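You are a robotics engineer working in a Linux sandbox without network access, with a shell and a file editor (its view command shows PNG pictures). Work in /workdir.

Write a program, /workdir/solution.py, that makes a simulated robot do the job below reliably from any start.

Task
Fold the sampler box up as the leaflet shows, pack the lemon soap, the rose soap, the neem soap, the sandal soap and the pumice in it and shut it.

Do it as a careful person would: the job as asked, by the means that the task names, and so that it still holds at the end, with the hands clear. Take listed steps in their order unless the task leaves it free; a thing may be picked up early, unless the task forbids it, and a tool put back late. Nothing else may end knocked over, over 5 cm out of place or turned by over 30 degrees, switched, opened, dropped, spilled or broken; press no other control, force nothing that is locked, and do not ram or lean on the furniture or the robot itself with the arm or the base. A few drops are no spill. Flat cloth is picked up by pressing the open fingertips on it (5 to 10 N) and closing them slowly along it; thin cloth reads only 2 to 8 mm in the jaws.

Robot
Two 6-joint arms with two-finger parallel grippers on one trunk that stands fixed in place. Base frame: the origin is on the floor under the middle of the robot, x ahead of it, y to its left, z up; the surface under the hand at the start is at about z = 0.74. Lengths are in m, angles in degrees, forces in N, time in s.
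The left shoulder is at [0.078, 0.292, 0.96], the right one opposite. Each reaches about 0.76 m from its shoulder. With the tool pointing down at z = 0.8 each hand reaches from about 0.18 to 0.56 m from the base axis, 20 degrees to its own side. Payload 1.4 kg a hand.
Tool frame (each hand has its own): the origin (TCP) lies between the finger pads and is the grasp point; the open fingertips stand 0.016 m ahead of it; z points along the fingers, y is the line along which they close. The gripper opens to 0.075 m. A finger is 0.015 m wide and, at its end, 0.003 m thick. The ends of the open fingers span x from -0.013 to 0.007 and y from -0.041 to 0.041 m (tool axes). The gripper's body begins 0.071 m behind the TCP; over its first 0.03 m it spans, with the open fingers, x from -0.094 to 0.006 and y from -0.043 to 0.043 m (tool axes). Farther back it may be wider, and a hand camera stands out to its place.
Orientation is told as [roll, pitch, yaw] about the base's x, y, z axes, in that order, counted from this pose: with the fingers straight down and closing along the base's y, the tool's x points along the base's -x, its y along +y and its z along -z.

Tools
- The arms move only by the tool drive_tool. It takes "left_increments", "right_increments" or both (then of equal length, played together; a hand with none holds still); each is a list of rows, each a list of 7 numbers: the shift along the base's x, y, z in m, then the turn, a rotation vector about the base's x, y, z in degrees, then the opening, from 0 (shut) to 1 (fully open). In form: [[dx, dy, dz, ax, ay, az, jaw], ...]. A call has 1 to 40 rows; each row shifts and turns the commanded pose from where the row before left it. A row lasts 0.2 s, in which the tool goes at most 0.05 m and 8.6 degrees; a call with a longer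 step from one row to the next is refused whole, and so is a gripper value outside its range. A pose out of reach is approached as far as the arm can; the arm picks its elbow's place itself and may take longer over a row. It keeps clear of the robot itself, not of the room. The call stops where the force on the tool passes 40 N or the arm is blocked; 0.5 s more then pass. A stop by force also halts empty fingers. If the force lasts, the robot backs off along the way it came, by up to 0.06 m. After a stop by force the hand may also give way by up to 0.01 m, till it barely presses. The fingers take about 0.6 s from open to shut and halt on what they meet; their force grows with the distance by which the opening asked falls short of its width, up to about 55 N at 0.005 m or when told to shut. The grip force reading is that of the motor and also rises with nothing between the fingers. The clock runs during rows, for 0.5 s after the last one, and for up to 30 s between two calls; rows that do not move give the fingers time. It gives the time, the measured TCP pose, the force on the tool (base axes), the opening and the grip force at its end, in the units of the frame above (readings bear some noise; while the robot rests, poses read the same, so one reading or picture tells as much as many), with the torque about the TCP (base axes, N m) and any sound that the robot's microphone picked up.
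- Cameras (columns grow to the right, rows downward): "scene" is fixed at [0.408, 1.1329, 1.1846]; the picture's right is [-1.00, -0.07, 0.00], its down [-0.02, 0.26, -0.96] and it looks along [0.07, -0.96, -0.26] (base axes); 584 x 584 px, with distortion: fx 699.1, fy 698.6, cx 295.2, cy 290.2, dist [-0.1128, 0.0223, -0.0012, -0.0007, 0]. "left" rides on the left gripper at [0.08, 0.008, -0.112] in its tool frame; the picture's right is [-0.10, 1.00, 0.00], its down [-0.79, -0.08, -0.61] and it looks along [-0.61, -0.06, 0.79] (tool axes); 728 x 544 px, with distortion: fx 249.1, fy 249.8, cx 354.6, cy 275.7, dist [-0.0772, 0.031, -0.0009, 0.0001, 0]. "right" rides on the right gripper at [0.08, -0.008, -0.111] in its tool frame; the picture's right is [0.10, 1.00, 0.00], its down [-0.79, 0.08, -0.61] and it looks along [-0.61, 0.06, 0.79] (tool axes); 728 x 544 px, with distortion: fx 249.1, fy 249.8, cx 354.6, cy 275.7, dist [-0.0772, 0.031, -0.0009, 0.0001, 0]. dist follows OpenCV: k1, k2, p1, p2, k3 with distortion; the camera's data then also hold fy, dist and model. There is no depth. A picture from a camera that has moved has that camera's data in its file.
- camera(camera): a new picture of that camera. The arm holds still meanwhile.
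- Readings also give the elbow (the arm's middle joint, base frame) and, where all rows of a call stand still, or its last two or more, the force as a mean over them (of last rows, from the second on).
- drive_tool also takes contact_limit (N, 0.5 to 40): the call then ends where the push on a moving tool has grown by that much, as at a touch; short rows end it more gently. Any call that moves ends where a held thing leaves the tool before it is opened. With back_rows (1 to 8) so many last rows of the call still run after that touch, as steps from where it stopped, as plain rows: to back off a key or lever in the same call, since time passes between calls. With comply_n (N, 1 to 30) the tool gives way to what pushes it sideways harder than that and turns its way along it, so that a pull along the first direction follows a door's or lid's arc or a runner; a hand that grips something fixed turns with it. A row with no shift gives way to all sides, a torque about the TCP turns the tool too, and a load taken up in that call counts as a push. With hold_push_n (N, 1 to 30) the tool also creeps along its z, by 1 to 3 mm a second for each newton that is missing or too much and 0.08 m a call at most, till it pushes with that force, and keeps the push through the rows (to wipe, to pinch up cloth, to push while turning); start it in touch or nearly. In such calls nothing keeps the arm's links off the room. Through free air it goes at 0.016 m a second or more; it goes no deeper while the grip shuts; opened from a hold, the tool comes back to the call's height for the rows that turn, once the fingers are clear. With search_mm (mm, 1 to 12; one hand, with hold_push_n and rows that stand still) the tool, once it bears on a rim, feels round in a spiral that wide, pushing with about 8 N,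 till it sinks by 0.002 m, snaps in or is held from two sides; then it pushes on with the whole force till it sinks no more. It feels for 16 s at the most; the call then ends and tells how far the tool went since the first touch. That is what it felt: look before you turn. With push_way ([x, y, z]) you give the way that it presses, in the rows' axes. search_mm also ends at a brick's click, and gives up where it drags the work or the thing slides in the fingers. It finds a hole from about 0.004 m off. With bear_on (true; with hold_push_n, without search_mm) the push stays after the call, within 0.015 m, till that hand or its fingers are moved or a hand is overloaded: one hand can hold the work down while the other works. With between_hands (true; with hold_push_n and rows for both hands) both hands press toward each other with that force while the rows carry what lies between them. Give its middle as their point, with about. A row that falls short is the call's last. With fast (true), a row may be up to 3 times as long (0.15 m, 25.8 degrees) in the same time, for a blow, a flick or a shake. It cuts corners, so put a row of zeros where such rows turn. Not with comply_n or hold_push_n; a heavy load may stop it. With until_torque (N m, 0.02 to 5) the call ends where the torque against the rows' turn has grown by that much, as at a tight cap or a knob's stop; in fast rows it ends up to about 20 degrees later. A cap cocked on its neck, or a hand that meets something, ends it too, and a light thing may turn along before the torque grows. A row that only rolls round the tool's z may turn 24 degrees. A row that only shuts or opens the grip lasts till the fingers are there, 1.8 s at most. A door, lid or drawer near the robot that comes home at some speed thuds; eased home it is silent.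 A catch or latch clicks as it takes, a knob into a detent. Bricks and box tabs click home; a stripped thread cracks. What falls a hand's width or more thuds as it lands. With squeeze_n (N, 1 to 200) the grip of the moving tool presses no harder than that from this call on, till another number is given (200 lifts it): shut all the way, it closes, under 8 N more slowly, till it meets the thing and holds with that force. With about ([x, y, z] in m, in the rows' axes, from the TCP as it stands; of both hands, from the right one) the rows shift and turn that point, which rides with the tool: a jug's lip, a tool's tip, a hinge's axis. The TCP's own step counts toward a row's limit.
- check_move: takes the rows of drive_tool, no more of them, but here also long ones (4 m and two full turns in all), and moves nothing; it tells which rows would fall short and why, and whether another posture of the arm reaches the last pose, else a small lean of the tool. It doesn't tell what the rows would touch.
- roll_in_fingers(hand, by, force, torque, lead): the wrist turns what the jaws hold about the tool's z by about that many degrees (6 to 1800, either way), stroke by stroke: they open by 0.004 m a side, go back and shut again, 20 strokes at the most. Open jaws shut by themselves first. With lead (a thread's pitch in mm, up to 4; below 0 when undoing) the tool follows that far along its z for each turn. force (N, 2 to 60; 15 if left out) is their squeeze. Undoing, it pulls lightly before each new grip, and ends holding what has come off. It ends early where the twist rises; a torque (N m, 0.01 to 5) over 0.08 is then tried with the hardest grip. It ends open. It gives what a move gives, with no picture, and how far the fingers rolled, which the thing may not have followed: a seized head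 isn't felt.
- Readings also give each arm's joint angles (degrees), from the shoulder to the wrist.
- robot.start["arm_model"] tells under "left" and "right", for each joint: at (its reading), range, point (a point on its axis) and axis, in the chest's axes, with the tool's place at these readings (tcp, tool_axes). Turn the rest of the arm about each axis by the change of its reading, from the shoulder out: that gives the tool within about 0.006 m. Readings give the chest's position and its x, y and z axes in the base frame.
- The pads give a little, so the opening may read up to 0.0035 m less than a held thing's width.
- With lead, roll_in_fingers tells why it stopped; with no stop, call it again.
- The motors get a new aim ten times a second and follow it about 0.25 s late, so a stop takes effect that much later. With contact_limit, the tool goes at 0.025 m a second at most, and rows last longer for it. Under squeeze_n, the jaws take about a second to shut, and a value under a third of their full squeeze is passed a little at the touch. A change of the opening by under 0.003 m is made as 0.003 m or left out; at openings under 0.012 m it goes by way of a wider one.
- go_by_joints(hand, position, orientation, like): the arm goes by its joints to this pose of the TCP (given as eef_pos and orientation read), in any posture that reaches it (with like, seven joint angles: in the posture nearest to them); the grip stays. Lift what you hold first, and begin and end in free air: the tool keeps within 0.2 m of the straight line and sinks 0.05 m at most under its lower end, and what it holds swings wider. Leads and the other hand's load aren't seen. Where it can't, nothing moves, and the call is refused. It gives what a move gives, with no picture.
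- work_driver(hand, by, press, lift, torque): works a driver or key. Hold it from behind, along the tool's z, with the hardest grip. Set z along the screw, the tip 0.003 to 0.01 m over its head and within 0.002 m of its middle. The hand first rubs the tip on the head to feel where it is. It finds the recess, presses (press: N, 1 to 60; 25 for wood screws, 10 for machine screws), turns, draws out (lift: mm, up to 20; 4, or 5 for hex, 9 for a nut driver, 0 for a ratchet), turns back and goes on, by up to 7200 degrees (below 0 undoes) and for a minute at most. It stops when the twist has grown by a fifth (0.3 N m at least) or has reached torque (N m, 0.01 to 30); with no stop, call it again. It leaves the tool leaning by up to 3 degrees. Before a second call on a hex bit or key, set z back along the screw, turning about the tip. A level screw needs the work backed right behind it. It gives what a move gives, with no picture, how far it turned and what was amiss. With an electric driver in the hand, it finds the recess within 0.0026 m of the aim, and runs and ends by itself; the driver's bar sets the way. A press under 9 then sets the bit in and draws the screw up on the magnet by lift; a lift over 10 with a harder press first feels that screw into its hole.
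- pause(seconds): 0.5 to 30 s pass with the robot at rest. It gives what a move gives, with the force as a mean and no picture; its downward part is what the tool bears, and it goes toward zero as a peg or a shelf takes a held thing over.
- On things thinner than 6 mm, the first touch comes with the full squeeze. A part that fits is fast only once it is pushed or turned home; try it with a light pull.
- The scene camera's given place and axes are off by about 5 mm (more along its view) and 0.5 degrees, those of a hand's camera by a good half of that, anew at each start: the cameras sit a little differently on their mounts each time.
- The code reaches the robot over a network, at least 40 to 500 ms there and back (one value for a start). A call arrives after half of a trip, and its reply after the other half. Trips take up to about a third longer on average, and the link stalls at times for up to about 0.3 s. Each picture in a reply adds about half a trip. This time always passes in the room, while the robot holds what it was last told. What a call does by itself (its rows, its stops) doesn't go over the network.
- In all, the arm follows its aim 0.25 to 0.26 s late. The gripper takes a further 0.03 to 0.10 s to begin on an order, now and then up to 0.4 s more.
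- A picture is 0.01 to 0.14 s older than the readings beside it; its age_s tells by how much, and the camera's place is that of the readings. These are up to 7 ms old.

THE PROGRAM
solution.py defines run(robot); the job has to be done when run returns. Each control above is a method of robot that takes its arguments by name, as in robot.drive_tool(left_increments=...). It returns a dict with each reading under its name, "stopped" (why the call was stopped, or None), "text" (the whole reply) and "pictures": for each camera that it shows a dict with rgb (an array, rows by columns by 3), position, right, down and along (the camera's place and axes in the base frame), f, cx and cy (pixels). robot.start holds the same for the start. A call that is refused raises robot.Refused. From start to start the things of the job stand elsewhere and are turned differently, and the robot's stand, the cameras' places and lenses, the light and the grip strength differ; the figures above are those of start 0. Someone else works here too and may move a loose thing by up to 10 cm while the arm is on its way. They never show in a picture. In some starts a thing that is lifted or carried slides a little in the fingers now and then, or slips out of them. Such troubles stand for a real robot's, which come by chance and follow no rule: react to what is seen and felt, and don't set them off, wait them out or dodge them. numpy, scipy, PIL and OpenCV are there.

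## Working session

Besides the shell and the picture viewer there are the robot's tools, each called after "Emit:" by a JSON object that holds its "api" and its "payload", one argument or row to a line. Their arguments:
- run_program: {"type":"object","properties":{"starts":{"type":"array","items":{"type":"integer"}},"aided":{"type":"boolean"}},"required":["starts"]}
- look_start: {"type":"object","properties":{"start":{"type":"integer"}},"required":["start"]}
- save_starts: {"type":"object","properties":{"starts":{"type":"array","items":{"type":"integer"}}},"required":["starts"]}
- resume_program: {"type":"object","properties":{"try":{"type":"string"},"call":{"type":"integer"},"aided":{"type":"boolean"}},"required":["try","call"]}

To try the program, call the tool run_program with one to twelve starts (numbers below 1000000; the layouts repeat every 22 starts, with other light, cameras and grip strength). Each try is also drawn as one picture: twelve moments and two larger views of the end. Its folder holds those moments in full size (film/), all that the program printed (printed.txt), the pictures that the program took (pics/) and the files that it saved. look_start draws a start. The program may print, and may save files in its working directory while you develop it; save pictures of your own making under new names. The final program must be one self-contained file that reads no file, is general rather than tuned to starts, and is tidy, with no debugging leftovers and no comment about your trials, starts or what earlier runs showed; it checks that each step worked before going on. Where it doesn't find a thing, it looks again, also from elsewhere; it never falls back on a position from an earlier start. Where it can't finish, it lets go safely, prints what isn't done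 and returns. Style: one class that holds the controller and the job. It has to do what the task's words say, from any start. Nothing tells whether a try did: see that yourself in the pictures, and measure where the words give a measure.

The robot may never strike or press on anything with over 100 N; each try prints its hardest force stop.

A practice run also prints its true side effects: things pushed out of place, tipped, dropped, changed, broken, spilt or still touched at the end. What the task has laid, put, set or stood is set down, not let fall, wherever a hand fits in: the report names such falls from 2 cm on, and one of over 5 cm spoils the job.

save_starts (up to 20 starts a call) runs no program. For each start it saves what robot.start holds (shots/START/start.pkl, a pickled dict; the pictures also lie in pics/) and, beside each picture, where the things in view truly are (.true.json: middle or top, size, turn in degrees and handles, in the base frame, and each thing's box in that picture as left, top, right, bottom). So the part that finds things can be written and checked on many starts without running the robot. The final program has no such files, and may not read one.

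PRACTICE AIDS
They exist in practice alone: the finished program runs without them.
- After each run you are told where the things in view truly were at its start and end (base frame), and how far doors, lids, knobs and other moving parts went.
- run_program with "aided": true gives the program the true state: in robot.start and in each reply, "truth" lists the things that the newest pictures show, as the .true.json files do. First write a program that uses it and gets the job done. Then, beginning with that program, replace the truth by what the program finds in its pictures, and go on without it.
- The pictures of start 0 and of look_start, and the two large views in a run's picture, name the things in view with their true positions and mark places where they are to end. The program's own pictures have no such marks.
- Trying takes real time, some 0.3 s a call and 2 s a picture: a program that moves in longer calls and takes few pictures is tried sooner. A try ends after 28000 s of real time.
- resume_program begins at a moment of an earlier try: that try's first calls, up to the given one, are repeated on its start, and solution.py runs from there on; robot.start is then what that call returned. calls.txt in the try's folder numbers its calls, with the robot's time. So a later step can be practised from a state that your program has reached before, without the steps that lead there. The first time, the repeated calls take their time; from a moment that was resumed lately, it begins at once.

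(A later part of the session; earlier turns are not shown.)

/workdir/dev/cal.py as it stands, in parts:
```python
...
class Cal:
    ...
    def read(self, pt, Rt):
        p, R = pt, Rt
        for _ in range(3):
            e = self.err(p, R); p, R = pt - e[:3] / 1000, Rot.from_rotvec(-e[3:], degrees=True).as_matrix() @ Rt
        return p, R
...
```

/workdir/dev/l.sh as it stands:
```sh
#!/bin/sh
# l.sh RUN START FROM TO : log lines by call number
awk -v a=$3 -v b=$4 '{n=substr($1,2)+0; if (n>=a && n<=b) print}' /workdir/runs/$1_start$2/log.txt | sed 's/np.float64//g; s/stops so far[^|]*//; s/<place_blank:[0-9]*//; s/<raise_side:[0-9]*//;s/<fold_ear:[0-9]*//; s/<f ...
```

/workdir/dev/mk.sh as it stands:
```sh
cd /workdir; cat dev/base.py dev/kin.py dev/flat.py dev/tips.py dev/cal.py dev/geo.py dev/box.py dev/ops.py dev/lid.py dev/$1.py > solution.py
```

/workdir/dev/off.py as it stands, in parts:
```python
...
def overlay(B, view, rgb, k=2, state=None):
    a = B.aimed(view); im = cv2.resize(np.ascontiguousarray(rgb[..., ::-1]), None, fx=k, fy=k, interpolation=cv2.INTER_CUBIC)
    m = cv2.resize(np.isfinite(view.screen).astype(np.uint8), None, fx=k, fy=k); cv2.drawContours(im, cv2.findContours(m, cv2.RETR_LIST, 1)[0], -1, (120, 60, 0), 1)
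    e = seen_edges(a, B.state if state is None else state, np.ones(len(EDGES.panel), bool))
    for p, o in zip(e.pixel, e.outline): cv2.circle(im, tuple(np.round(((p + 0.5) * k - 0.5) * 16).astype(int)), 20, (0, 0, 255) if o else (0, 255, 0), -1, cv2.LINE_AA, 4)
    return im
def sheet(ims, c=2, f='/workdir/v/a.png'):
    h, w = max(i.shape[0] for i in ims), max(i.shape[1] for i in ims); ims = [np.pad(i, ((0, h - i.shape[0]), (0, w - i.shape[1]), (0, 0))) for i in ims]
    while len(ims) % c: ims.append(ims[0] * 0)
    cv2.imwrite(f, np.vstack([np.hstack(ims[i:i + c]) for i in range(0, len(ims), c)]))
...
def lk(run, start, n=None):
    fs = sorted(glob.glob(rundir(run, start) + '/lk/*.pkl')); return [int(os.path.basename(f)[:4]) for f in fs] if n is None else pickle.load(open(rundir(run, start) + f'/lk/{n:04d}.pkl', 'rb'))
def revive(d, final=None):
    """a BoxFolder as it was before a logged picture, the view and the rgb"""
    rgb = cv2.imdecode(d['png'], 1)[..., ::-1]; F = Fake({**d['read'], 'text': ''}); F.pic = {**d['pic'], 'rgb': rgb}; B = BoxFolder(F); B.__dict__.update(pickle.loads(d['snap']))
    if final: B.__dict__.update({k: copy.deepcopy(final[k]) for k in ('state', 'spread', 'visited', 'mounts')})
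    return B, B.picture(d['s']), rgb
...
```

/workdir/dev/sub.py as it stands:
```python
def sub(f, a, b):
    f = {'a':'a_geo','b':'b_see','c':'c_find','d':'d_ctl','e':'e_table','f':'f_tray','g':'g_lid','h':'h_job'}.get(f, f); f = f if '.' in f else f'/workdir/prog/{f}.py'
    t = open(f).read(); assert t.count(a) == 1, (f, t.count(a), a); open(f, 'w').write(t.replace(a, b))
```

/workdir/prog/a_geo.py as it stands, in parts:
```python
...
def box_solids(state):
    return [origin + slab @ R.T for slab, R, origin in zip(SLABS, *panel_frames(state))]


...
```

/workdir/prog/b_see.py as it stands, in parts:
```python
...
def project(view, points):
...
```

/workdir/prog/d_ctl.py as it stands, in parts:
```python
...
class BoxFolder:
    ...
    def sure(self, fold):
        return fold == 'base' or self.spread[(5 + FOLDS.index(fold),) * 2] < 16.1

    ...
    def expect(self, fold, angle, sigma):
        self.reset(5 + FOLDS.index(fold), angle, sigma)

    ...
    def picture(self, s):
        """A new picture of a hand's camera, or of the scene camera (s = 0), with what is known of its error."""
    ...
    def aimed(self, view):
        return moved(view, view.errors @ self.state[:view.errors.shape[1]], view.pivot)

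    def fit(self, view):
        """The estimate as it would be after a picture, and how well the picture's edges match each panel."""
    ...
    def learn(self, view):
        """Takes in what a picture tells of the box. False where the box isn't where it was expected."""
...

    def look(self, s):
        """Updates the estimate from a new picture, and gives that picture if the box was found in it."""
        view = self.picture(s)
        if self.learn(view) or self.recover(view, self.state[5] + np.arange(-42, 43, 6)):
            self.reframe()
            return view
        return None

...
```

```bash
cd /workdir && cat prog/b_see.py; cat dev/off.py; cat /tmp/t1.py
```

```text
# ---------------------------------------------------------------- pictures

def make_view(picture):
    """A picture with its camera, white-balanced, and maps of card colour and of thin dark lines."""
    rgb = cv2.GaussianBlur(np.asarray(picture['rgb'], np.float32), (0, 0), 0.6)
    some = rgb[::4, ::4].reshape(-1, 3)
    some = some[(some.mean(1) > 35) & (some.max(1) < 245)]
    some /= some.mean(1, keepdims=True)
    tint = some[:, 0] - some[:, 2]
    rgb /= np.median(some[np.abs(tint - np.sort(tint)[len(tint) // 4]) < 0.12], 0)
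    red, green, blue = cv2.split(rgb)
    total = red + green + blue + 20
    warm, leafy = (red - blue) / total, (green - (red + blue) / 2) / total
    card = np.clip(warm / 0.125, 0, 1) * np.clip((0.33 - warm) / 0.05, 0, 1)
    card *= np.clip((0.06 - np.abs(leafy - 0.008)) / 0.025, 0, 1)
    light = np.log(total)
    dark = cv2.morphologyEx(light, cv2.MORPH_BLACKHAT, np.ones((9, 9))) * (cv2.blur(card, (7, 7)) > 0.6)
    return SimpleNamespace(
        eye=np.array(picture['position']) * 1000 - TABLE,
        axes=np.array([picture['right'], picture['down'], picture['along']], float).T,
        focal=vec(picture['f'], picture.get('fy', picture['f'])), centre=vec(picture['cx'], picture['cy']),
        lens=np.array(picture.get('dist', np.zeros(5)), float), grey=total / 3, warm=warm, leafy=leafy,
        card=card, dark=dark, screen=np.full(total.shape, np.inf, np.float32))


def moved(view, shift, pivot):
    """The view with its camera shifted and turned about a pivot."""
    R = turn(shift[3:])
    return SimpleNamespace(**{**vars(view), 'eye': pivot + shift[:3] + R @ (view.eye - pivot), 'axes': R @ view.axes})


def project(view, points):
    seen = (points - view.eye) @ view.axes
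    x, y = (seen[:, :2] / np.maximum(seen[:, 2:], 5)).T
    k1, k2, p1, p2, k3 = view.lens
    r2 = np.minimum(x * x + y * y, 6)
    radial = 1 + r2 * (k1 + r2 * (k2 + r2 * k3))
    bent = np.c_[x * radial + 2 * p1 * x * y + p2 * (r2 + 2 * x * x), y * radial + 2 * p2 * x * y + p1 * (r2 + 2 * y * y)]
    return np.clip(bent * view.focal + view.centre, -9999, 9999), seen[:, 2]


def rays(view, pixels):
    flat = ((np.array(pixels, float) - view.centre) / view.focal).reshape(-1, 1, 2)
    flat = cv2.undistortPointsIter(flat, np.eye(3), view.lens, None, None, (3, 30, 1e-9))[:, 0]
    return np.c_[flat, np.ones(len(flat))] @ view.axes.T


def on_plane(view, pixels, z):
    d = rays(view, pixels)
    return view.eye + d * ((z - view.eye[2]) / np.minimum(d[:, 2:], -1e-3))


def sample(image, pixels, outside=0.0):
    pixels = np.asarray(pixels, np.float32)
    flat = pixels.reshape(len(pixels), -1, 2)
    return cv2.remap(image, flat, None, cv2.INTER_LINEAR, borderValue=outside).reshape(pixels.shape[:-1])


def screen_off(view, solids, margin):
    """Notes from what depth on the solids hide the picture."""
    for solid in solids:
        pixels, depth = project(view, solid)
        if depth.max() > 20:
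            near = max(depth.min(), 20)
            patch = np.zeros(view.screen.shape, np.uint8)
            hull = cv2.convexHull(pixels.astype(np.int32))
            cv2.fillConvexPoly(patch, hull, 1)
            cv2.polylines(patch, [hull], True, 1, int(2 * min(margin * view.focal[0] / max(depth.mean(), 20), 30)) + 3)
            np.minimum(view.screen, near, out=view.screen, where=patch > 0)


def in_sight(view, pixels, depth):
    height, width = view.screen.shape
    x, y = np.moveaxis(np.round(pixels).astype(int), -1, 0)
    inside = (x > 3) & (y > 3) & (x < width - 4) & (y < height - 4) & (depth > 30)
    return inside & (view.screen[np.clip(y, 0, height - 1), np.clip(x, 0, width - 1)] > depth + 3)


def seen_edges(view, state, picked):
    """Those of the picked edge samples that show: on the box's outline, or as a cut edge in front of more card."""
    frames = panel_frames(state)
    index = np.flatnonzero(picked)
    R = frames[0][EDGES.panel[index]]
    point, along, out = [np.einsum('nij,nj->ni', R, a[index]) for a in (EDGES.point, EDGES.along, EDGES.out)]
    point += frames[1][EDGES.panel[index]]
    ray = unit(point - view.eye)
    across = unit(np.cross(ray, along))
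    across *= np.sign((across * out).sum(1, keepdims=True) + 1e-9)
    pixel, depth = project(view, point)
    tangent, step = project(view, point + along)[0] - pixel, project(view, point + across)[0] - pixel
    normal = unit(step - unit(tangent) * (step * unit(tangent)).sum(1, keepdims=True))
    scale = np.maximum((step * normal).sum(1), 1e-3)
    rim = 1.5 * np.where(EDGES.cut[index], np.abs((across * R[:, :, 2]).sum(1)), 1)
    probes = [point + across * (rim + off / scale)[:, None] for off in (1.2, 4)] + [point + 0.3 * out]
    near, far, own = first_hit(frames, view.eye, np.vstack(probes)).reshape(3, -1)
    outline = np.isinf(near) & np.isinf(far)
    facing = EDGES.cut[index] & ((out * ray).sum(1) * scale < -0.5) & (own > 1 - 2 / np.maximum(depth, 5))
    pixel += normal * (rim * scale * outline)[:, None]
    keep = (outline | facing) & in_sight(view, pixel, depth)
    found = dict(index=index, point=point, across=across, pixel=pixel, tangent=tangent, normal=normal, scale=scale,
                 outline=outline, worth=np.minimum(1, np.linalg.norm(tangent, axis=1) * 1.5))
    return SimpleNamespace(frames=frames, **{name: a[keep] for name, a in found.items()})


def edge_response(view, edges, reach):
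    """How much the picture looks like each edge, pixel by pixel across it."""
    offsets = np.arange(-reach - 2, reach + 3)
    line = edges.pixel[:, None] + offsets[:, None] * edges.normal[:, None]
    card = np.mean([sample(view.card, line + k * edges.tangent[:, None], np.nan) for k in (-1, 1)], 0)
    dark = np.mean([sample(view.dark, line + k * edges.tangent[:, None]) for k in (-4, -2, 0, 2, 4)], 0)
    step = np.nan_to_num(card[:, :-4] + card[:, 1:-3] - card[:, 3:-1] - card[:, 4:]) / 1.6
    ridge = (dark[:, 1:-3] + 2 * dark[:, 2:-2] + dark[:, 3:-1]) / 4
    return np.where(edges.outline[:, None], step, np.tanh(ridge / 0.4))


def edge_score(view, state, picked):
    edges = seen_edges(view, state, picked)
    if not len(edges.index):
        return 0.0
    return edges.worth @ (np.clip(edge_response(view, edges, 1).max(1), 0, 0.8) - 0.33)


def edge_gradients(edges, state, pivot):
    """How each edge moves across the picture with the box's pose, its folds and the camera's pose."""
    axes, origins = edges.frames
    moment = np.cross(edges.point, edges.across)

    def turning(about, through):
        return np.radians(moment @ about.T + edges.across @ np.cross(through, about).T)

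    creases = origins + np.einsum('nij,nj->ni', axes, [p.crease for p in PANELS])
    hinges = np.einsum('nij,nj->ni', axes, [p.axis for p in PANELS])
    folds = turning(hinges, creases) * CARRIED[EDGES.panel[edges.index]]
    return np.c_[edges.across, turning(Rz(state[5]).T, state[:3]), folds[:, 1:],
                 -edges.across, -turning(np.eye(3), pivot)]


def settle(view, pivot, guess, prior, spread, picked, ranges):
    """Fits box and camera to the picked edges. Gives the fit, its information and how many edges matched."""
    stiffness = np.linalg.inv(spread)
    information, hits, shown = stiffness, np.zeros(len(PANELS)), np.zeros(len(PANELS))
    for reach in ranges:
        aimed = moved(view, guess[20:], pivot)
        edges = seen_edges(aimed, guess, picked)
        if len(edges.index) < 5:
            break
        response = edge_response(aimed, edges, reach + 1)
        offsets, rows = np.arange(-reach, reach + 1), np.arange(len(response))
        best = (response[:, 1:-1] * np.exp(-0.3 * (offsets / reach) ** 2)).argmax(1)
        before, peak, after = [response[rows, best + k] for k in range(3)]
        shift = offsets[best] + np.clip((after - before) / np.maximum(4 * peak - 2 * before - 2 * after, 1e-3), -1, 1)
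        found = (peak > 0.35) & in_sight(aimed, edges.pixel + shift[:, None] * edges.normal,
                                         project(aimed, edges.point)[1])
        J = edge_gradients(edges, guess, pivot)
        noise = np.hypot(np.where(edges.outline, 0.5, 1.0) / edges.scale, 0.3)
        weight = found * edges.worth / (noise ** 2 * np.maximum(1, EDGES.length[edges.index] / 15))
        change = np.zeros(26)
        for loose in (1, 0.6, 0.35, 0.25):
            miss = shift - J @ change * edges.scale
            trust = weight / (1 + (miss / max(1.2, reach * loose)) ** 2) ** 2
            information = stiffness + J.T @ (J * trust[:, None])
            change = np.linalg.solve(information, J.T @ (trust * shift / edges.scale) + stiffness @ (prior - guess))
        guess = guess + change
        owner = EDGES.panel[edges.index]
        hits = np.bincount(owner, edges.worth * (found & (np.abs(miss) < 1.5)), len(PANELS))
        shown = np.bincount(owner, edges.worth * (edges.outline | found), len(PANELS))
    return guess, information, hits, shown


def track(view, pivot, prior, spread, earlier):
    """Finds the box near where it is expected; earlier views help with the folds. prior: box state, camera shift."""
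    sigma = np.r_[0, np.sqrt(np.diag(spread))[6:20]]
    doubtful = sigma > 4.01
    known = ~CARRIED[:, doubtful].any(1)[EDGES.panel]
    edges = seen_edges(moved(view, prior[20:], pivot), prior, known)
    reach = 4
    if len(edges.index):
        J = edge_gradients(edges, prior, pivot) * edges.scale[:, None]
        reach = int(np.clip(2.5 * np.sqrt(np.median(((J @ spread) * J).sum(1))) + 3, 5, 36))
    ranges = [r for r in (36, 26, 18, 12, 8, 5) if r < reach]
    guess = settle(view, pivot, prior, prior, spread, known, [reach] + ranges + [3])[0]
    aimed = moved(view, guess[20:], pivot)
    for k in np.flatnonzero(doubtful):
        if doubtful[:k][CARRIED[k, :k]].any():
            continue
        doubtful[k] = False
        picked = (CARRIED[:, k] & ~CARRIED[:, doubtful].any(1))[EDGES.panel]
        angles = prior[5 + k] + np.arange(-3 * sigma[k], 3 * sigma[k], 2.0)
        angles = angles[(angles > -60) & (angles < 130)]
        scores = np.array([sum(edge_score(one, np.r_[guess[:5 + k], a, guess[6 + k:]], picked)
                               for one in [aimed] + earlier) for a in angles])
        scores -= 0.25 * ((angles - prior[5 + k]) / sigma[k]) ** 2
        best = angles[scores.argmax()]
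        if scores.max() > 1.5 + 1.25 * scores[np.abs(angles - best) > 13].max(initial=0):
            guess[5 + k] = best
        else:
            doubtful[k] = True
    return settle(view, pivot, guess, prior, spread, ~CARRIED[:, doubtful].any(1)[EDGES.panel], (4, 3, 2))


def table_grid(step):
    xs, ys = np.arange(0, 900, step), np.arange(-600, 600, step)
    return np.stack(np.broadcast_arrays(xs[:, None], ys, 0), 2).astype(float)


def from_above(view, image, grid):
    """A map of the picture laid on the table, and where it can be seen."""
    pixels, depth = project(view, grid.reshape(-1, 3))
    pixels, depth = pixels.reshape(*grid.shape[:2], 2), depth.reshape(grid.shape[:2])
    return sample(image, pixels), in_sight(view, pixels, depth)


def search_box(view, state, headings, step=4):
    """Looks for the box's outline all over the table. Gives the state that fits best, and how well."""
    grid = table_grid(step)
    card, seen = from_above(view, view.card, grid)
    card = np.pad((2 * card - 1) * seen, 50).astype(np.float32)
    best = (0, state)
    for heading in headings:
        turned = np.r_[state[:2], 0, 0, 0, heading, state[6:20]]
        shape = np.zeros((160, 160), np.uint8)
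        for solid in box_solids(turned):
            drop = np.minimum(view.eye[2] / np.maximum(view.eye[2] - solid[:, 2:], 1), 4)
            shadow = view.eye[:2] + (solid - view.eye)[:, :2] * drop - state[:2]
            cv2.fillConvexPoly(shape, cv2.convexHull(np.round(shadow[:, ::-1] / step + 80).astype(np.int32)), 1)
        pattern = 2 * shape.astype(np.float32) - cv2.dilate(shape, np.ones((15, 15)))
        pattern *= 1 - 0.7 * cv2.erode(shape, np.ones((13, 13)))
        _, score, _, (j, i) = cv2.minMaxLoc(cv2.matchTemplate(card, pattern, cv2.TM_CCORR) / np.abs(pattern).sum())
        if score > best[0]:
            best = (score, np.r_[grid[0, 0, :2] + vec(i + 30, j + 30) * step, turned[2:]])
    return best[1], best[0]


"""offline helpers for the real program"""
import pickle, glob, json, time, os, sys, copy
exec(''.join(open(f).read() for f in sorted(glob.glob('/workdir/prog/[a-y]_*.py'))))
np.set_printoptions(precision=1, suppress=True, linewidth=220)
TN = {'front wall': 'front', 'wall top': 'top', 'inner wall': 'inner', 'back wall': 'back', 'lid': 'lid', 'lid flap': 'flap'}
for _s in SIDES: TN.update({f'{HAND[_s]} side': ('side', _s), f'{HAND[_s]} front ear': ('ear', _s, -1), f'{HAND[_s]} back ear': ('ear', _s, 1), f'{HAND[_s]} lid wing': ('wing', _s)})
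AB = ['', 'F', 'T', 'I', 'B', 'L', 'P', 'sl', 'fl', 'bl', 'wl', 'sr', 'fr', 'br', 'wr']
def rundir(n, start='*'): return sorted(glob.glob('/workdir/runs/*'))[-1] if n == 'last' else glob.glob(f'/workdir/runs/{int(n):03d}_start{start}')[0]
def png_for(d, meta):
    for f in glob.glob(d + '/pics/*.json'):
        j = json.load(open(f))
        if np.allclose(j.get('position', 9), meta['position'], atol=2e-4) and abs(j.get('age_s', 0) - meta.get('age_s', 0)) < 1e-6: return f[:-5] + '.png'
class Fake:
    def __init__(s, read): s.start = read
    def camera(s, camera): return {'pictures': {camera: s.pic}, 'text': ''}
def overlay(B, view, rgb, k=2, state=None):
    a = B.aimed(view); im = cv2.resize(np.ascontiguousarray(rgb[..., ::-1]), None, fx=k, fy=k, interpolation=cv2.INTER_CUBIC)
    m = cv2.resize(np.isfinite(view.screen).astype(np.uint8), None, fx=k, fy=k); cv2.drawContours(im, cv2.findContours(m, cv2.RETR_LIST, 1)[0], -1, (120, 60, 0), 1)
    e = seen_edges(a, B.state if state is None else state, np.ones(len(EDGES.panel), bool))
    for p, o in zip(e.pixel, e.outline): cv2.circle(im, tuple(np.round(((p + 0.5) * k - 0.5) * 16).astype(int)), 20, (0, 0, 255) if o else (0, 255, 0), -1, cv2.LINE_AA, 4)
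    return im
def sheet(ims, c=2, f='/workdir/v/a.png'):
    h, w = max(i.shape[0] for i in ims), max(i.shape[1] for i in ims); ims = [np.pad(i, ((0, h - i.shape[0]), (0, w - i.shape[1]), (0, 0))) for i in ims]
    while len(ims) % c: ims.append(ims[0] * 0)
    cv2.imwrite(f, np.vstack([np.hstack(ims[i:i + c]) for i in range(0, len(ims), c)]))
import types; sys.modules['sol'] = types.ModuleType('sol'); sys.modules['sol'].Goal = Goal; sys.modules['sol'].Way = Way
def lk(run, start, n=None):
    fs = sorted(glob.glob(rundir(run, start) + '/lk/*.pkl')); return [int(os.path.basename(f)[:4]) for f in fs] if n is None else pickle.load(open(rundir(run, start) + f'/lk/{n:04d}.pkl', 'rb'))
def revive(d, final=None):
    """a BoxFolder as it was before a logged picture, the view and the rgb"""
    rgb = cv2.imdecode(d['png'], 1)[..., ::-1]; F = Fake({**d['read'], 'text': ''}); F.pic = {**d['pic'], 'rgb': rgb}; B = BoxFolder(F); B.__dict__.update(pickle.loads(d['snap']))
    if final: B.__dict__.update({k: copy.deepcopy(final[k]) for k in ('state', 'spread', 'visited', 'mounts')})
    return B, B.picture(d['s']), rgb
def ck(run, start, n=None):
    fs = sorted(glob.glob(rundir(run, start) + '/ck/*.pkl'), key=lambda f: int(os.path.basename(f)[:-4])); return pickle.load(open(fs[-1] if n is None else rundir(run, start) + f'/ck/{n}.pkl', 'rb'))
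exec(open('/workdir/dev/off.py').read())
def show(B): return ' '.join(f"{AB[k]}{B.state[5+k]:.0f}{'?'*(not B.sure(f))}" for k,f in enumerate(FOLDS) if k and (abs(B.state[5+k])>1.5 or not B.sure(f)))
def seq(run,start,ns):
    B=None
    for n in ns:
        d=lk(run,start,n); C,v,rgb=revive(d,B and vars(B)); C.recent=B.recent if B else []; B=C; t0=time.time(); ok=B.learn(v); print(run,start,n,ok,f'{v.fit.hits.sum():.0f}/{v.fit.shown.sum():.0f} {time.time()-t0:.1f}s',show(B),'| true',{k:round(x) for k,x in d['T'].items() if abs(x)>1.5})
if __name__=='__main__':
    seq(75,7,(53,56,59)); seq(75,2,(192,195,198)); seq(75,2,[n for n in lk(75,2) if 162<n<177]); seq(73,0,[74]); 
```

```bash
cd /workdir && ls runs/086_start5 runs/086_start5/film | head -40; python3 - <<'E'
exec(open('/workdir/dev/off.py').read())
ims=[]
for n in lk(86,5):
    if n<340: continue
    d=lk(86,5,n)
    print(n,d['s'],d['where'],end=' ; ')
for n in (443,450,455,475):
    B,v,rgb=revive(lk(86,5,n)); ims.append(overlay(B,v,rgb,1))
sheet(ims)
E
```

```text
runs/086_start5:
calls.txt
ck
film
film.png
lk
log.txt
pics
printed.txt
solution.py

runs/086_start5/film:
00_0s.png
01_30s.png
02_79s.png
03_123s.png
04_215s.png
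05_300s.png
06_465s.png
07_647s.png
08_803s.png
09_898s.png
10_1104s.png
11_1235s.png
340 1 inspect:5<fold_lid:11 ; 342 1 spot:2<spot:1 ; 351 1 spot:2<spot:1 ; 352 0 spot:2<spot:1 ; 354 1 spot:2<spot:1 ; 357 -1 spot:2<spot:1 ; 366 -1 spot:2<spot:1 ; 367 0 spot:2<spot:1 ; 370 1 spot:2<spot:1 ; 372 1 spot:2<spot:1 ; 381 1 spot:2<spot:1 ; 383 1 spot:2<spot:1 ; 392 1 spot:2<spot:1 ; 395 -1 spot:2<spot:1 ; 404 -1 spot:2<spot:1 ; 406 -1 spot:2<spot:1 ; 415 -1 spot:2<spot:1 ; 417 -1 spot:2<spot:1 ; 426 -1 spot:2<spot:1 ; 428 -1 spot:2<spot:1 ; 431 -1 inspect:5 ; 433 -1 spot:2<spot:1 ; 436 -1 inspect:5 ; 437 0 spot:2<spot:1 ; 440 1 spot:2<spot:1 ; 443 -1 spot:2<spot:1 ; 446 1 approach:4<shut_lid:31 ; 450 -1 approach:4<shut_lid:37 ; 455 1 shut_lid:42 ; 472 1 inspect:5<shut_lid:63 ; 475 -1 inspect:5<shut_lid:63 ; 479 1 inspect:5<shut_lid:63 ; 482 -1 inspect:5<shut_lid:63 ; 485 1 approach:4<shut_lid:31 ; 489 -1 approach:4<shut_lid:37 ; 494 1 shut_lid:42 ; 511 1 inspect:5<shut_lid:63 ; 514 -1 inspect:5<shut_lid:63 ; 517 1 inspect:5<shut_lid:63 ; 520 -1 inspect:5<shut_lid:63 ; 
```

View /workdir/v/a.png

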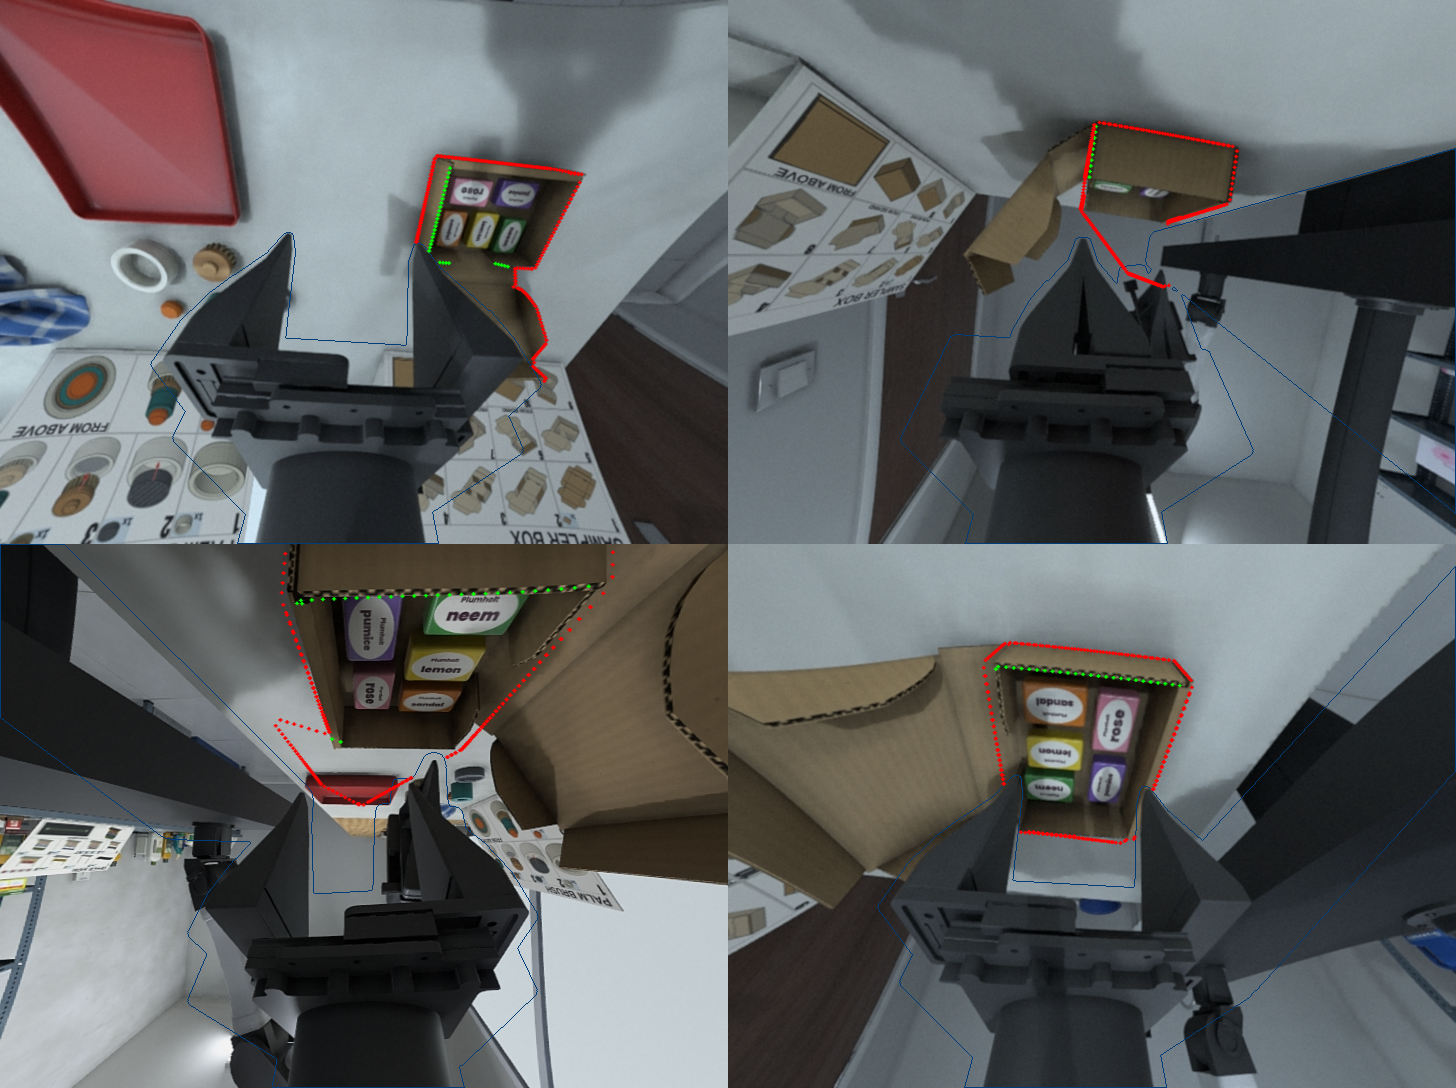

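```bash
cd /workdir && python3 - <<'E'
exec(open('/workdir/dev/off.py').read())
ims=[]
B,v,rgb=revive(lk(86,5,437)); ims.append(overlay(B,v,rgb,1)); ims.append(cv2.cvtColor((v.card*255).astype(np.uint8),cv2.COLOR_GRAY2BGR))
sheet(ims)
E
W=170 X='park\|inspect:4\|hold' dev/l.sh 086 5 340 443 | grep -v 'pick:\(1[0-2]\|4\)\|put:[4567]' | cut -c1-170 | head -70
```

```text
#340 inspect:5 LOOK left ok 267/274 s4 0.2s [367,-43,-1 e-3,+4,+0.4] B40 L18 P58~ wl101 wr104~
#340 ===== pack the soaps and the pumice [367,-43,-1 e-3,+4,+0.4] B40 L18 P58~ wl101 wr104~
#342 pick:5<pack_next:14 SPOT pumice box 207/221 m0.94 [376. 170.] -73 h18 true [380. 165.   9.] -73  [367,-43,-1 e-3,+4,+0.5] B40 L18~ P58~ wl101 wr104~
#345 pick:13<pack_next:14 l@8,212,3 w51.4 F0,0,-0 [367,-43,-1] B40 wl101 
#346 pick:17<pack_next:14 l@8,211,33 w51.4 F0,0,-2 [367,-43,-1] B40 wl101 
#350 put:9<pack_next:15 l@-30,35,80 w75.1 F1,-0,0 [367,-43,-1] B40 
#351 put:10<pack_next:15 SPOT pumice box 139/139 None true [338. -10.  12.] 89  [367,-43,-1 e-2,+4,+0.5] B40 L18~ P58~ wl101~ wr104~
#351 ===== pack the soaps and the pumice [367,-43,-1 e-2,+4,+0.5] B40 L18~ P58~ wl101~ wr104~
#352 seek:6<find_soaps:3 SPOT pumice box 177/194 None true [338. -10.  12.] 89  [367,-43,-1 e-3,+3,+0.7] B40 L18~ P58~ wl101 wr104~
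#353 seek:5<find_soaps:3 l@-28,239,200 w75.1 F-0,-1,-1 [367,-43,-1] wl101 wr104 
#354 seek:6<find_soaps:3 SPOT pumice box 233/240 m0.69 [334. -10.] -89 h18 true [338. -10.  12.] 89 (-27, 31, True) [367,-43,-1 e-3,+3,+0.7] B40~ L18~ P58~ wl101 wr104
#357 pick:5<pack_next:14 SPOT rose soap box 122/123 m0.95 [ 326. -233.] -56 h18 true [ 330. -234.    9.] -56  [367,-43,-1 e-3,+3,+0.7] B40 L18~ P58~ wl101~ wr104
#360 pick:13<pack_next:14 r@-40,-194,4 w51.4 F-0,-0,0 [367,-43,-1] B40 wr104 
#361 pick:17<pack_next:14 r@-40,-195,35 w51.4 F-1,-0,-2 [367,-43,-1] B40 wr104 
#365 put:9<pack_next:15 r@-31,-33,81 w75.1 F1,-0,-2 [367,-43,-1] B40 
#366 put:10<pack_next:15 SPOT rose soap box 133/137 None true [340. -75.  12.] 89  [367,-43,-1 e-3,+3,+0.7] B40 L18~ P58~ wl101~ wr104
#366 ===== pack the soaps and the pumice [367,-43,-1 e-3,+3,+0.7] B40 L18~ P58~ wl101~ wr104
#367 seek:6<find_soaps:3 SPOT rose soap box 184/198 None true [340. -75.  12.] 89  [367,-43,-1 e-3,+2,+0.8] B40 L18~ P58~ wl101~ wr104
#369 seek:5<find_soaps:3 l@-27,240,201 w75.1 F-0,0,-0 [367,-43,-1] wl101 wr104 
#370 seek:6<find_soaps:3 SPOT rose soap box 232/238 m0.84 [336. -75.] -89 h18 true [340. -75.  12.] 89 (-27, -31, True) [367,-43,-1 e-3,+2,+0.8] B40~ L18~ P58~ wl101 wr10
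#372 pick:5<pack_next:14 SPOT lemon soap box 203/218 m0.93 [495. 260.] -24 h18 true [500. 256.   9.] -23  [367,-43,-1 e-3,+2,+0.8] B40~ L18 P58~ wl101 wr104
#375 pick:13<pack_next:14 l@129,304,3 w33.7 F1,-0,3 [367,-43,-1] wl101 wr104 
#376 pick:17<pack_next:14 l@129,304,31 w33.7 F0,-0,-1 [367,-43,-1] wl101 wr104 
#380 put:9<pack_next:15 l@22,4,78 w75.1 F0,0,-0 [367,-43,-1] B40 L18 
#381 put:10<pack_next:15 SPOT lemon soap box 146/151 m0.87 [390. -39.] 1 h18 true [391. -41.  12.] -1 (25, 0, False) [367,-43,-1 e-3,+2,+0.8] B40 L18 P58~ wl101~ wr104~
#381 ===== pack the soaps and the pumice [367,-43,-1 e-3,+2,+0.8] B40 L18 P58~ wl101~ wr104~
#383 pick:5<pack_next:14 SPOT neem soap box 86/87 m0.92 [270. 210.] -59 h18 true [275. 206.   9.] -58  [367,-43,-1 e-3,+2,+0.8] B40~ L18~ P58~ wl101~ wr104~
#386 pick:13<pack_next:14 l@-95,254,3 w33.7 F1,0,0 [367,-43,-1] 
#387 pick:17<pack_next:14 l@-95,254,35 w33.7 F-0,1,0 [367,-43,-1] wl101 
#391 put:9<pack_next:15 l@25,45,80 w74.7 F-0,-0,-1 [367,-42,-1] B40 L18 wl101 
#392 put:10<pack_next:15 SPOT neem soap box 181/200 m0.80 [396.   5.] 1 h18 true [397.   4.  12.] 0 (25, 43, False) [367,-42,-1 e-3,+1,+0.8] B40 L18 P58~ wl101 wr104~
#392 ===== pack the soaps and the pumice [367,-42,-1 e-3,+1,+0.8] B40 L18 P58~ wl101 wr104~
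#395 pick:5<shift_soap:9 SPOT sandal soap box 0/0 m0.89 [ 567. -257.] -25 h18 true [ 568. -260.    9.] -25  [367,-42,-1 e-3,+1,+0.8] B40 L18 P58 wl101~ wr103
#398 pick:13<shift_soap:9 r@202,-217,4 w33.7 F2,-0,2 [367,-42,-1] B40 L18 P58 wr103 
#399 pick:17<shift_soap:9 r@202,-217,34 w33.7 F-2,-0,-1 [367,-42,-1] B40 L18 P58 wr103 
#403 put:9<shift_soap:10 r@111,-216,77 w74.4 F-0,-0,-0 [367,-42,-1] B40 L18 P58 wr103 
#404 put:10<shift_soap:10 SPOT sandal soap box 114/132 m0.90 [ 476. -259.] 0 h18 true [ 478. -260.    9.] 0  [367,-42,-1 e-3,+1,+0.8] B40 L18 P58 wl101~ wr103
#404 ===== pack the soaps and the pumice [367,-42,-1 e-3,+1,+0.8] B40 L18 P58 wl101~ wr103
#406 pick:5<shift_soap:9 SPOT sandal soap box 115/134 m0.88 [ 475. -260.] 0 h18 true [ 478. -260.    9.] 0  [367,-42,-1 e-3,+1,+0.8] B40 L18 P58 wl101~ wr103
#409 pick:13<shift_soap:9 r@109,-220,2 w33.7 F-1,1,1 [367,-42,-1] B40 L18 wr103 
#410 pick:17<shift_soap:9 r@107,-220,33 w33.7 F-0,-0,-1 [367,-42,-1] B40 L18 P58 wr103 
#414 put:9<shift_soap:10 r@109,-220,77 w74.7 F0,0,-1 [367,-42,-1] B40 L18 P58 wr103 
#415 put:10<shift_soap:10 SPOT sandal soap box 119/136 m0.89 [ 477. -262.] -0 h18 true [ 479. -262.    9.] -1  [367,-42,-1 e-3,+1,+0.8] B40 L18 P58 wl101~ wr103
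#415 ===== pack the soaps and the pumice [367,-42,-1 e-3,+1,+0.8] B40 L18 P58 wl101~ wr103
#417 pick:5<pack_next:14 SPOT sandal soap box 114/136 m0.88 [ 477. -261.] -1 h18 true [ 479. -262.    9.] -1  [367,-42,-1 e-3,+1,+0.8] B40 L18 P58 wl101~ wr103
#420 pick:13<pack_next:14 r@110,-223,3 w33.7 F1,-0,2 [367,-42,-1] B40 L18 wr103 
#421 pick:17<pack_next:14 r@110,-221,34 w33.7 F1,-1,-0 [367,-42,-1] B40 L18 P58 wr103 
#425 put:9<pack_next:15 r@23,-45,80 w74.7 F1,-1,-1 [367,-42,-1] B40 L18 wr103 
#426 put:10<pack_next:15 SPOT sandal soap box 183/198 m0.72 [ 555. -534.] 49 h18 true [392. -86.  12.] 0  [367,-42,-1 e-3,+1,+0.8] B40 L18 P58~ wl101~ wr103
#426 ===== pack the soaps and the pumice [367,-42,-1 e-3,+1,+0.8] B40 L18 P58~ wl101~ wr103
#428 pick:5<shift_soap:9 SPOT sandal soap box 0/0 m0.69 [ 580. -535.] -32 h18 true [392. -86.  12.] 0  [367,-42,-1 e-3,+1,+0.8] B40~ L18~ P58~ wl101~ wr103~
#428 TROUBLE RuntimeError('the sandal soap has been moved')
#429 unpinch:3<let_go:10 r@157,-467,108 w74.7 F3,-1,0 [367,-42,-1] 
#431 inspect:5 LOOK right ok 219/264 s1 0.1s [367,-42,-1 e-4,+2,+0.8] B40 L18 P58~ wl101~ wr103
#431 ===== pack the soaps and the pumice [367,-42,-1 e-4,+2,+0.8] B40 L18 P58~ wl101~ wr103
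#433 pick:5<shift_soap:9 SPOT sandal soap box 0/0 None true [392. -86.  12.] 0  [367,-42,-1 e-4,+2,+0.8] B40~ L18~ P58~ wl101~ wr103~
#433 TROUBLE RuntimeError('the sandal soap has been moved')
#434 unpinch:3<let_go:10 r@177,-474,108 w74.7 F3,-2,-0 [367,-42,-1] 
#436 inspect:5 LOOK right ok 224/261 s1 0.1s [367,-42,-1 e-4,+2,+0.8] B40 L18 P58~ wl101~ wr103
#436 ===== pack the soaps and the pumice [367,-42,-1 e-4,+2,+0.8] B40 L18 P58~ wl101~ wr103
#437 seek:6<find_soaps:3 SPOT sandal soap box 192/201 None true [392. -86.  12.] 0  [367,-42,-1 e-4,+1,+0.9] B40 L18 P58~ wl101~ wr103
#439 seek:5<find_soaps:3 l@-26,240,201 w74.7 F-2,1,-1 [367,-42,-1] wl101 
#440 seek:6<find_soaps:3 SPOT sandal soap box 238/240 None true [392. -86.  12.] 0  [367,-42,-1 e-4,+2,+0.8] B40~ L18~ P58~ wl101 wr103
#442 seek:5<find_soaps:3 r@-25,-192,202 w74.7 F-1,-1,0 [367,-42,-1] L18 P58 wr103 
#443 seek:6<find_soaps:3 SPOT sandal soap box 203/224 m0.79 [387. -81.] 0 h18 true [392. -86.  12.] 0 (25, -43, False) [367,-42,-1 e-4,+2,+0.8] B40~ L18 P58 wl101~ wr103
#443 ===== shut the lid [367,-42,-1 e-4,+2,+0.8] B40~ L18 P58 wl101~ wr103
```

View /workdir/v/a.png

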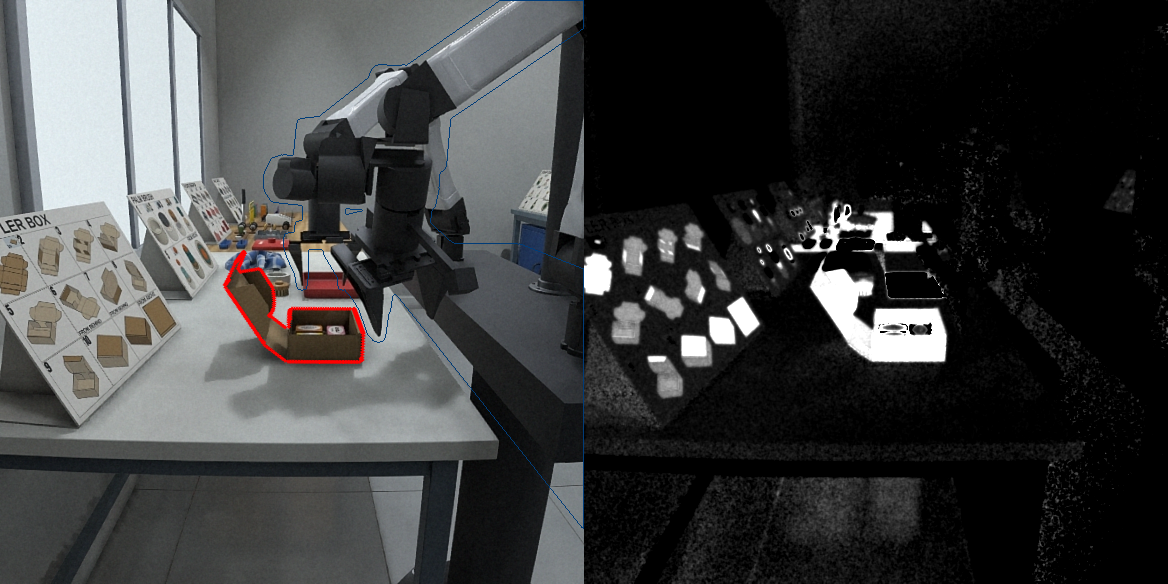

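```bash
cd /workdir
cat > /tmp/l1.py <<'E'
exec(open('/workdir/dev/off.py').read())
def lid_by_silhouette(view, state):
    step = 2 if view.focal[0] > 500 else 4
    card = ((2 * view.card - 1) * (view.screen > np.linalg.norm(view.eye - state[:3]) + 60))[::step, ::step]
    angles = np.array([(back, lid) for back in range(10, 96, 5) for lid in range(0, 101, 4)])
    covered = []
    for pair in angles:
        shape = np.zeros(card.shape, np.uint8)
        for solid in box_solids(np.r_[state[:9], pair, state[11:20]]):
            cv2.fillConvexPoly(shape, cv2.convexHull((project(view, solid)[0] / step + 0.5).astype(np.int32)), 1)
        covered.append(card[shape > 0].sum())
    covered=np.array(covered)
    weight = np.exp((covered - covered.max()) / (0.01 * abs(covered.max()) + 3))
    mean = np.average(angles, 0, weight)
    return mean, np.sqrt(np.average((angles - mean) ** 2, 0, weight)), covered.max()
if __name__=='__main__':
  for n in lk(86,5):
    if n in (340,352,367,437,446,450,455,472,475,479,482,485,489,494,511,514) or 250<n<340:
        d=lk(86,5,n); B,v,rgb=revive(d); t0=time.time(); m,sg,c=lid_by_silhouette(B.aimed(v),B.state); print(n,d['s'],d['where'][:25],m,sg,round(c),'true',round(d['T']['B']),round(d['T']['L']),'prior',B.state[9:11],f'{time.time()-t0:.1f}s')
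E
python3 /tmp/l1.py
```

```text
253 -1 approach:4<grip_side:4 [13.   7.9] [4.3 7.6] 1997 true 0 0 prior [ 0.3 -0.7] 0.4s
259 1 approach:4<take_lid:14 [84.  68.8] [10.7 15.5] 422 true -1 0 prior [ 0.3 -0.7] 0.5s
271 -1 approach:4<fold_wing:4 [66.1 22.6] [ 7.1 18.4] 669 true 63 26 prior [59. 30.] 0.4s
279 -1 approach:4<fold_wing:25 [68.6 18. ] [ 6.1 10.8] 1040 true 63 27 prior [61.4 29.4] 0.4s
287 -1 fold_wing:37<repeat:3 [58.8 29.9] [5.3 9.9] 874 true 62 27 prior [62.3 26.4] 0.4s
289 -1 approach:4<fold_wing:25 [64.7 23.2] [ 5.9 10.5] 1000 true 62 27 prior [63.2 26.5] 0.5s
297 -1 fold_wing:37<repeat:3 [54.4 37.3] [5.3 9.6] 956 true 63 27 prior [63.  26.6] 0.4s
299 -1 approach:4<fold_wing:25 [66.  22.8] [ 5.9 10.5] 981 true 63 27 prior [62.2 27.2] 0.5s
307 -1 fold_wing:37<repeat:3 [67.5 21.8] [ 5.6 10.1] 950 true 63 27 prior [62.6 26.8] 0.5s
309 -1 approach:4<hand_over:2 [63.3 27.3] [5.  8.6] 1715 true 63 27 prior [64.1 25.8] 0.4s
314 1 approach:4<fold_wing:4 [72.4 14. ] [5.4 9.4] 734 true 63 26 prior [63.9 26.2] 0.4s
322 1 approach:4<fold_wing:25 [67.3 19.4] [5.4 9.2] 1100 true 62 26 prior [61.4 26.8] 0.5s
330 1 fold_wing:37<repeat:3 [63.2 23.6] [5.5 9.5] 947 true 59 28 prior [61.4 26.2] 0.4s
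340 1 inspect:5<fold_lid:11 [36.6 22.5] [5.5 8.5] 5525 true 40 18 prior [38. 20.] 0.4s
352 0 spot:2<spot:1 [37.2 23.2] [ 7.8 11.5] 347 true 40 18 prior [39.7 17.8] 0.5s
367 0 spot:2<spot:1 [37.1 22.8] [ 8.  11.7] 348 true 40 18 prior [39.1 18.6] 0.4s
437 0 spot:2<spot:1 [38.7 20.9] [ 6.7 10.4] 328 true 40 18 prior [39.  18.5] 0.4s
446 1 approach:4<shut_lid:31 [39.9 17.6] [3.9 5.7] 782 true 40 18 prior [38.8 18.7] 0.4s
450 -1 approach:4<shut_lid:37 [39.8 15.6] [3.8 6.2] 1131 true 40 46 prior [90. 45.] 0.4s
455 1 shut_lid:42 [31.7 29.7] [ 9.2 16.1] 5270 true 40 18 prior [90. 59.] 0.5s
472 1 inspect:5<shut_lid:63 [31.2  6.5] [6.  6.9] 3909 true 33 14 prior [88. 88.] 0.5s
475 -1 inspect:5<shut_lid:63 [45.2  4.5] [4.3 4.9] 3835 true 33 14 prior [88. 88.] 0.5s
479 1 inspect:5<shut_lid:63 [27.9 19.8] [ 6.6 11.7] 3892 true 33 14 prior [88. 88.] 0.4s
482 -1 inspect:5<shut_lid:63 [38.7 21.7] [ 7.  10.3] 3990 true 33 14 prior [88. 88.] 0.5s
485 1 approach:4<shut_lid:31 [36.   9.6] [4.1 6.7] 2224 true 33 14 prior [88. 88.] 0.4s
489 -1 approach:4<shut_lid:37 [28.4 15.3] [4.8 7.7] 1105 true 34 14 prior [90. 45.] 0.4s
494 1 shut_lid:42 [36.2 16.3] [ 6.5 11.7] 4693 true 34 15 prior [90. 59.] 0.4s
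511 1 inspect:5<shut_lid:63 [33.8  6.4] [5.2 5.8] 3977 true 33 15 prior [88. 88.] 0.5s
514 -1 inspect:5<shut_lid:63 [44.3  4.8] [4.4 5.1] 3917 true 33 15 prior [88. 88.] 0.5s
```

```bash
cd /workdir && cat dev/x5.py dev/x2.py mk.sh dev/sub.py; python3 - <<'E'
exec(open('dev/sub.py').read())
sub('b','''def table_grid(step):''','''def lid_by_silhouette(view, state):
    """The angles of back wall and lid at which the box best covers the card in a picture; and how sure their sum is."""
    step = 2 if view.focal[0] > 500 else 4
    card = ((2 * view.card - 1) * (view.screen > np.linalg.norm(view.eye - state[:3]) + 60))[::step, ::step]
    angles, covered = np.array([(back, lid) for back in range(0, 96, 5) for lid in range(0, 101, 4)]), []
    for pair in angles:
        shape = np.zeros(card.shape, np.uint8)
        for solid in box_solids(np.r_[state[:9], pair, state[11:20]]):
            cv2.fillConvexPoly(shape, cv2.convexHull((project(view, solid)[0] / step + 0.5).astype(np.int32)), 1)
        covered.append(card[shape > 0].sum())
    weight = np.exp((np.array(covered) - max(covered)) / (0.01 * abs(max(covered)) + 3))
    mean = np.average(angles, 0, weight)
    return *mean, math.sqrt(np.average((angles - mean).sum(1) ** 2, 0, weight))


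def table_grid(step):''')
sub('d','''    def look(self, s):
        """Updates the estimate from a new picture, and gives that picture if the box was found in it."""
        view = self.picture(s)
''','''    def find_lid(self, view):
        """Looks for the lid at all its angles: first by the box's silhouette, then by its edges."""
        def matched(angles, sigma=3.9):
            self.expect('back', angles[0], sigma)
            self.expect('lid', angles[1], sigma)
            return self.fit(view).hits.sum()

        back, lid, doubt = lid_by_silhouette(self.aimed(view), self.state)
        if doubt < 12:
            near = [(min(back + a, 90), lid - 1.5 * a + b) for a in (0, -6, 6, -12, 12) for b in (0, -6, 6)]
            matched(max(near, key=matched))

    def look(self, s):
        """Updates the estimate from a new picture, and gives that picture if the box was found in it."""
        view = self.picture(s)
        if self.locked and not (self.sure('back') and self.sure('lid')):
            self.find_lid(view)
''')
E
cat > /tmp/l2.py <<'E'
exec(open('/tmp/t1.py').read().split("if __name__")[0])
for n in (352,437,446,450,455,472,475,479,482,485,489,494,259,271,287,309):
    d=lk(86,5,n); B,v,rgb=revive(d); B.expect('back',70,20); B.expect('lid',60,20); t0=time.time(); B.find_lid(v); ok=B.learn(v); print(n,d['s'],ok,B.state[9:12],np.sqrt(np.diag(B.spread))[9:12],'true',[round(d['T'][k]) for k in 'BLP'],f'{v.fit.hits.sum():.0f}/{v.fit.shown.sum():.0f} {time.time()-t0:.1f}s')
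E
python3 /tmp/l2.py
```

```text
def experiment(D):
    real = D.move
    def slow(paths, **k):
        if k.get('step') == 7:
            for s, path in paths.items():
                for way in path:
                    real({s: [way]}, **k); D.say('   want', np.round(way.place), 'got', np.round(D.tip(s, TIP)), 'F', np.round(D.axes.T @ D.reading[HAND[s] + '_wrist_force']), 'sr', D.T['sr'], 'fr', D.T['fr'])
                    if 30 < D.T['fr'] < 60: D.picture(s); D.picture(0)
            raise Stop
        real(paths, **k)
    D.move = slow; D.place_blank = lambda: None
    D.fold_ear(-1, -1)
def experiment(D):
    D.work()
experiment.tries = 2
#!/bin/sh
# mk.sh            -> final solution.py
# mk.sh FILE [run call] -> development build with dev/FILE.py as the experiment
cd /workdir; cat prog/[a-y]_*.py > solution.py
if [ -n "$1" ]; then cat dev/harness.py dev/$1.py >> solution.py
  if [ -n "$2" ]; then echo "RESUME = ('$2', $3)" >> solution.py; else echo "RESUME = None" >> solution.py; fi
fi
python3 -m py_compile solution.py
def sub(f, a, b):
    f = {'a':'a_geo','b':'b_see','c':'c_find','d':'d_ctl','e':'e_table','f':'f_tray','g':'g_lid','h':'h_job'}.get(f, f); f = f if '.' in f else f'/workdir/prog/{f}.py'
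    t = open(f).read(); assert t.count(a) == 1, (f, t.count(a), a); open(f, 'w').write(t.replace(a, b))
352 0 True [36.6 22.6 57.8] [0.9 1.1 0.9] true [40, 18, 58] 180/194 1.1s
437 0 True [39.4 18.8 57.7] [0.8 1.  0.4] true [40, 18, 58] 192/201 1.1s
446 1 True [38.8 18.9 57.7] [0.8 0.8 0.3] true [40, 18, 58] 195/198 1.4s
450 -1 True [37.5 19.  57.7] [0.7 0.7 0.3] true [40, 46, 69] 262/282 1.4s
455 1 True [38.5 18.6 58.1] [0.9 1.  0.9] true [40, 18, 69] 228/232 1.5s
472 1 True [32.3 14.4 52.5] [1.1 1.4 1.2] true [33, 14, 51] 293/295 2.6s
475 -1 True [37.   7.7 85. ] [ 1.3  1.9 15. ] true [33, 14, 51] 221/245 2.2s
479 1 True [31.4 15.4 52.8] [0.8 1.  1.4] true [33, 14, 51] 286/299 2.4s
482 -1 True [31.4 14.  85. ] [ 1.   2.1 15. ] true [33, 14, 51] 228/272 2.2s
485 1 True [31.3 15.7 52.6] [0.7 0.8 1.6] true [33, 14, 51] 246/269 2.4s
489 -1 True [31.5 16.6 50.4] [0.8 0.8 1.5] true [34, 14, 51] 258/283 2.4s
494 1 True [33.  15.1 54. ] [1.  1.1 1.4] true [34, 15, 51] 219/226 2.5s
259 1 True [99.5 97.7 -0.1] [2.2 2.4 0.2] true [-1, 0, 0] 183/193 0.6s
271 -1 True [61.5 29.2 -0.1] [0.6 0.7 0.2] true [63, 26, 2] 184/199 0.7s
287 -1 True [57.  32.6 -0.1] [1.1 1.3 0.2] true [62, 27, -1] 168/208 2.0s
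309 -1 True [65.1 25.3 -0.1] [0.7 0.6 0.2] true [63, 27, -1] 231/243 1.3s
```

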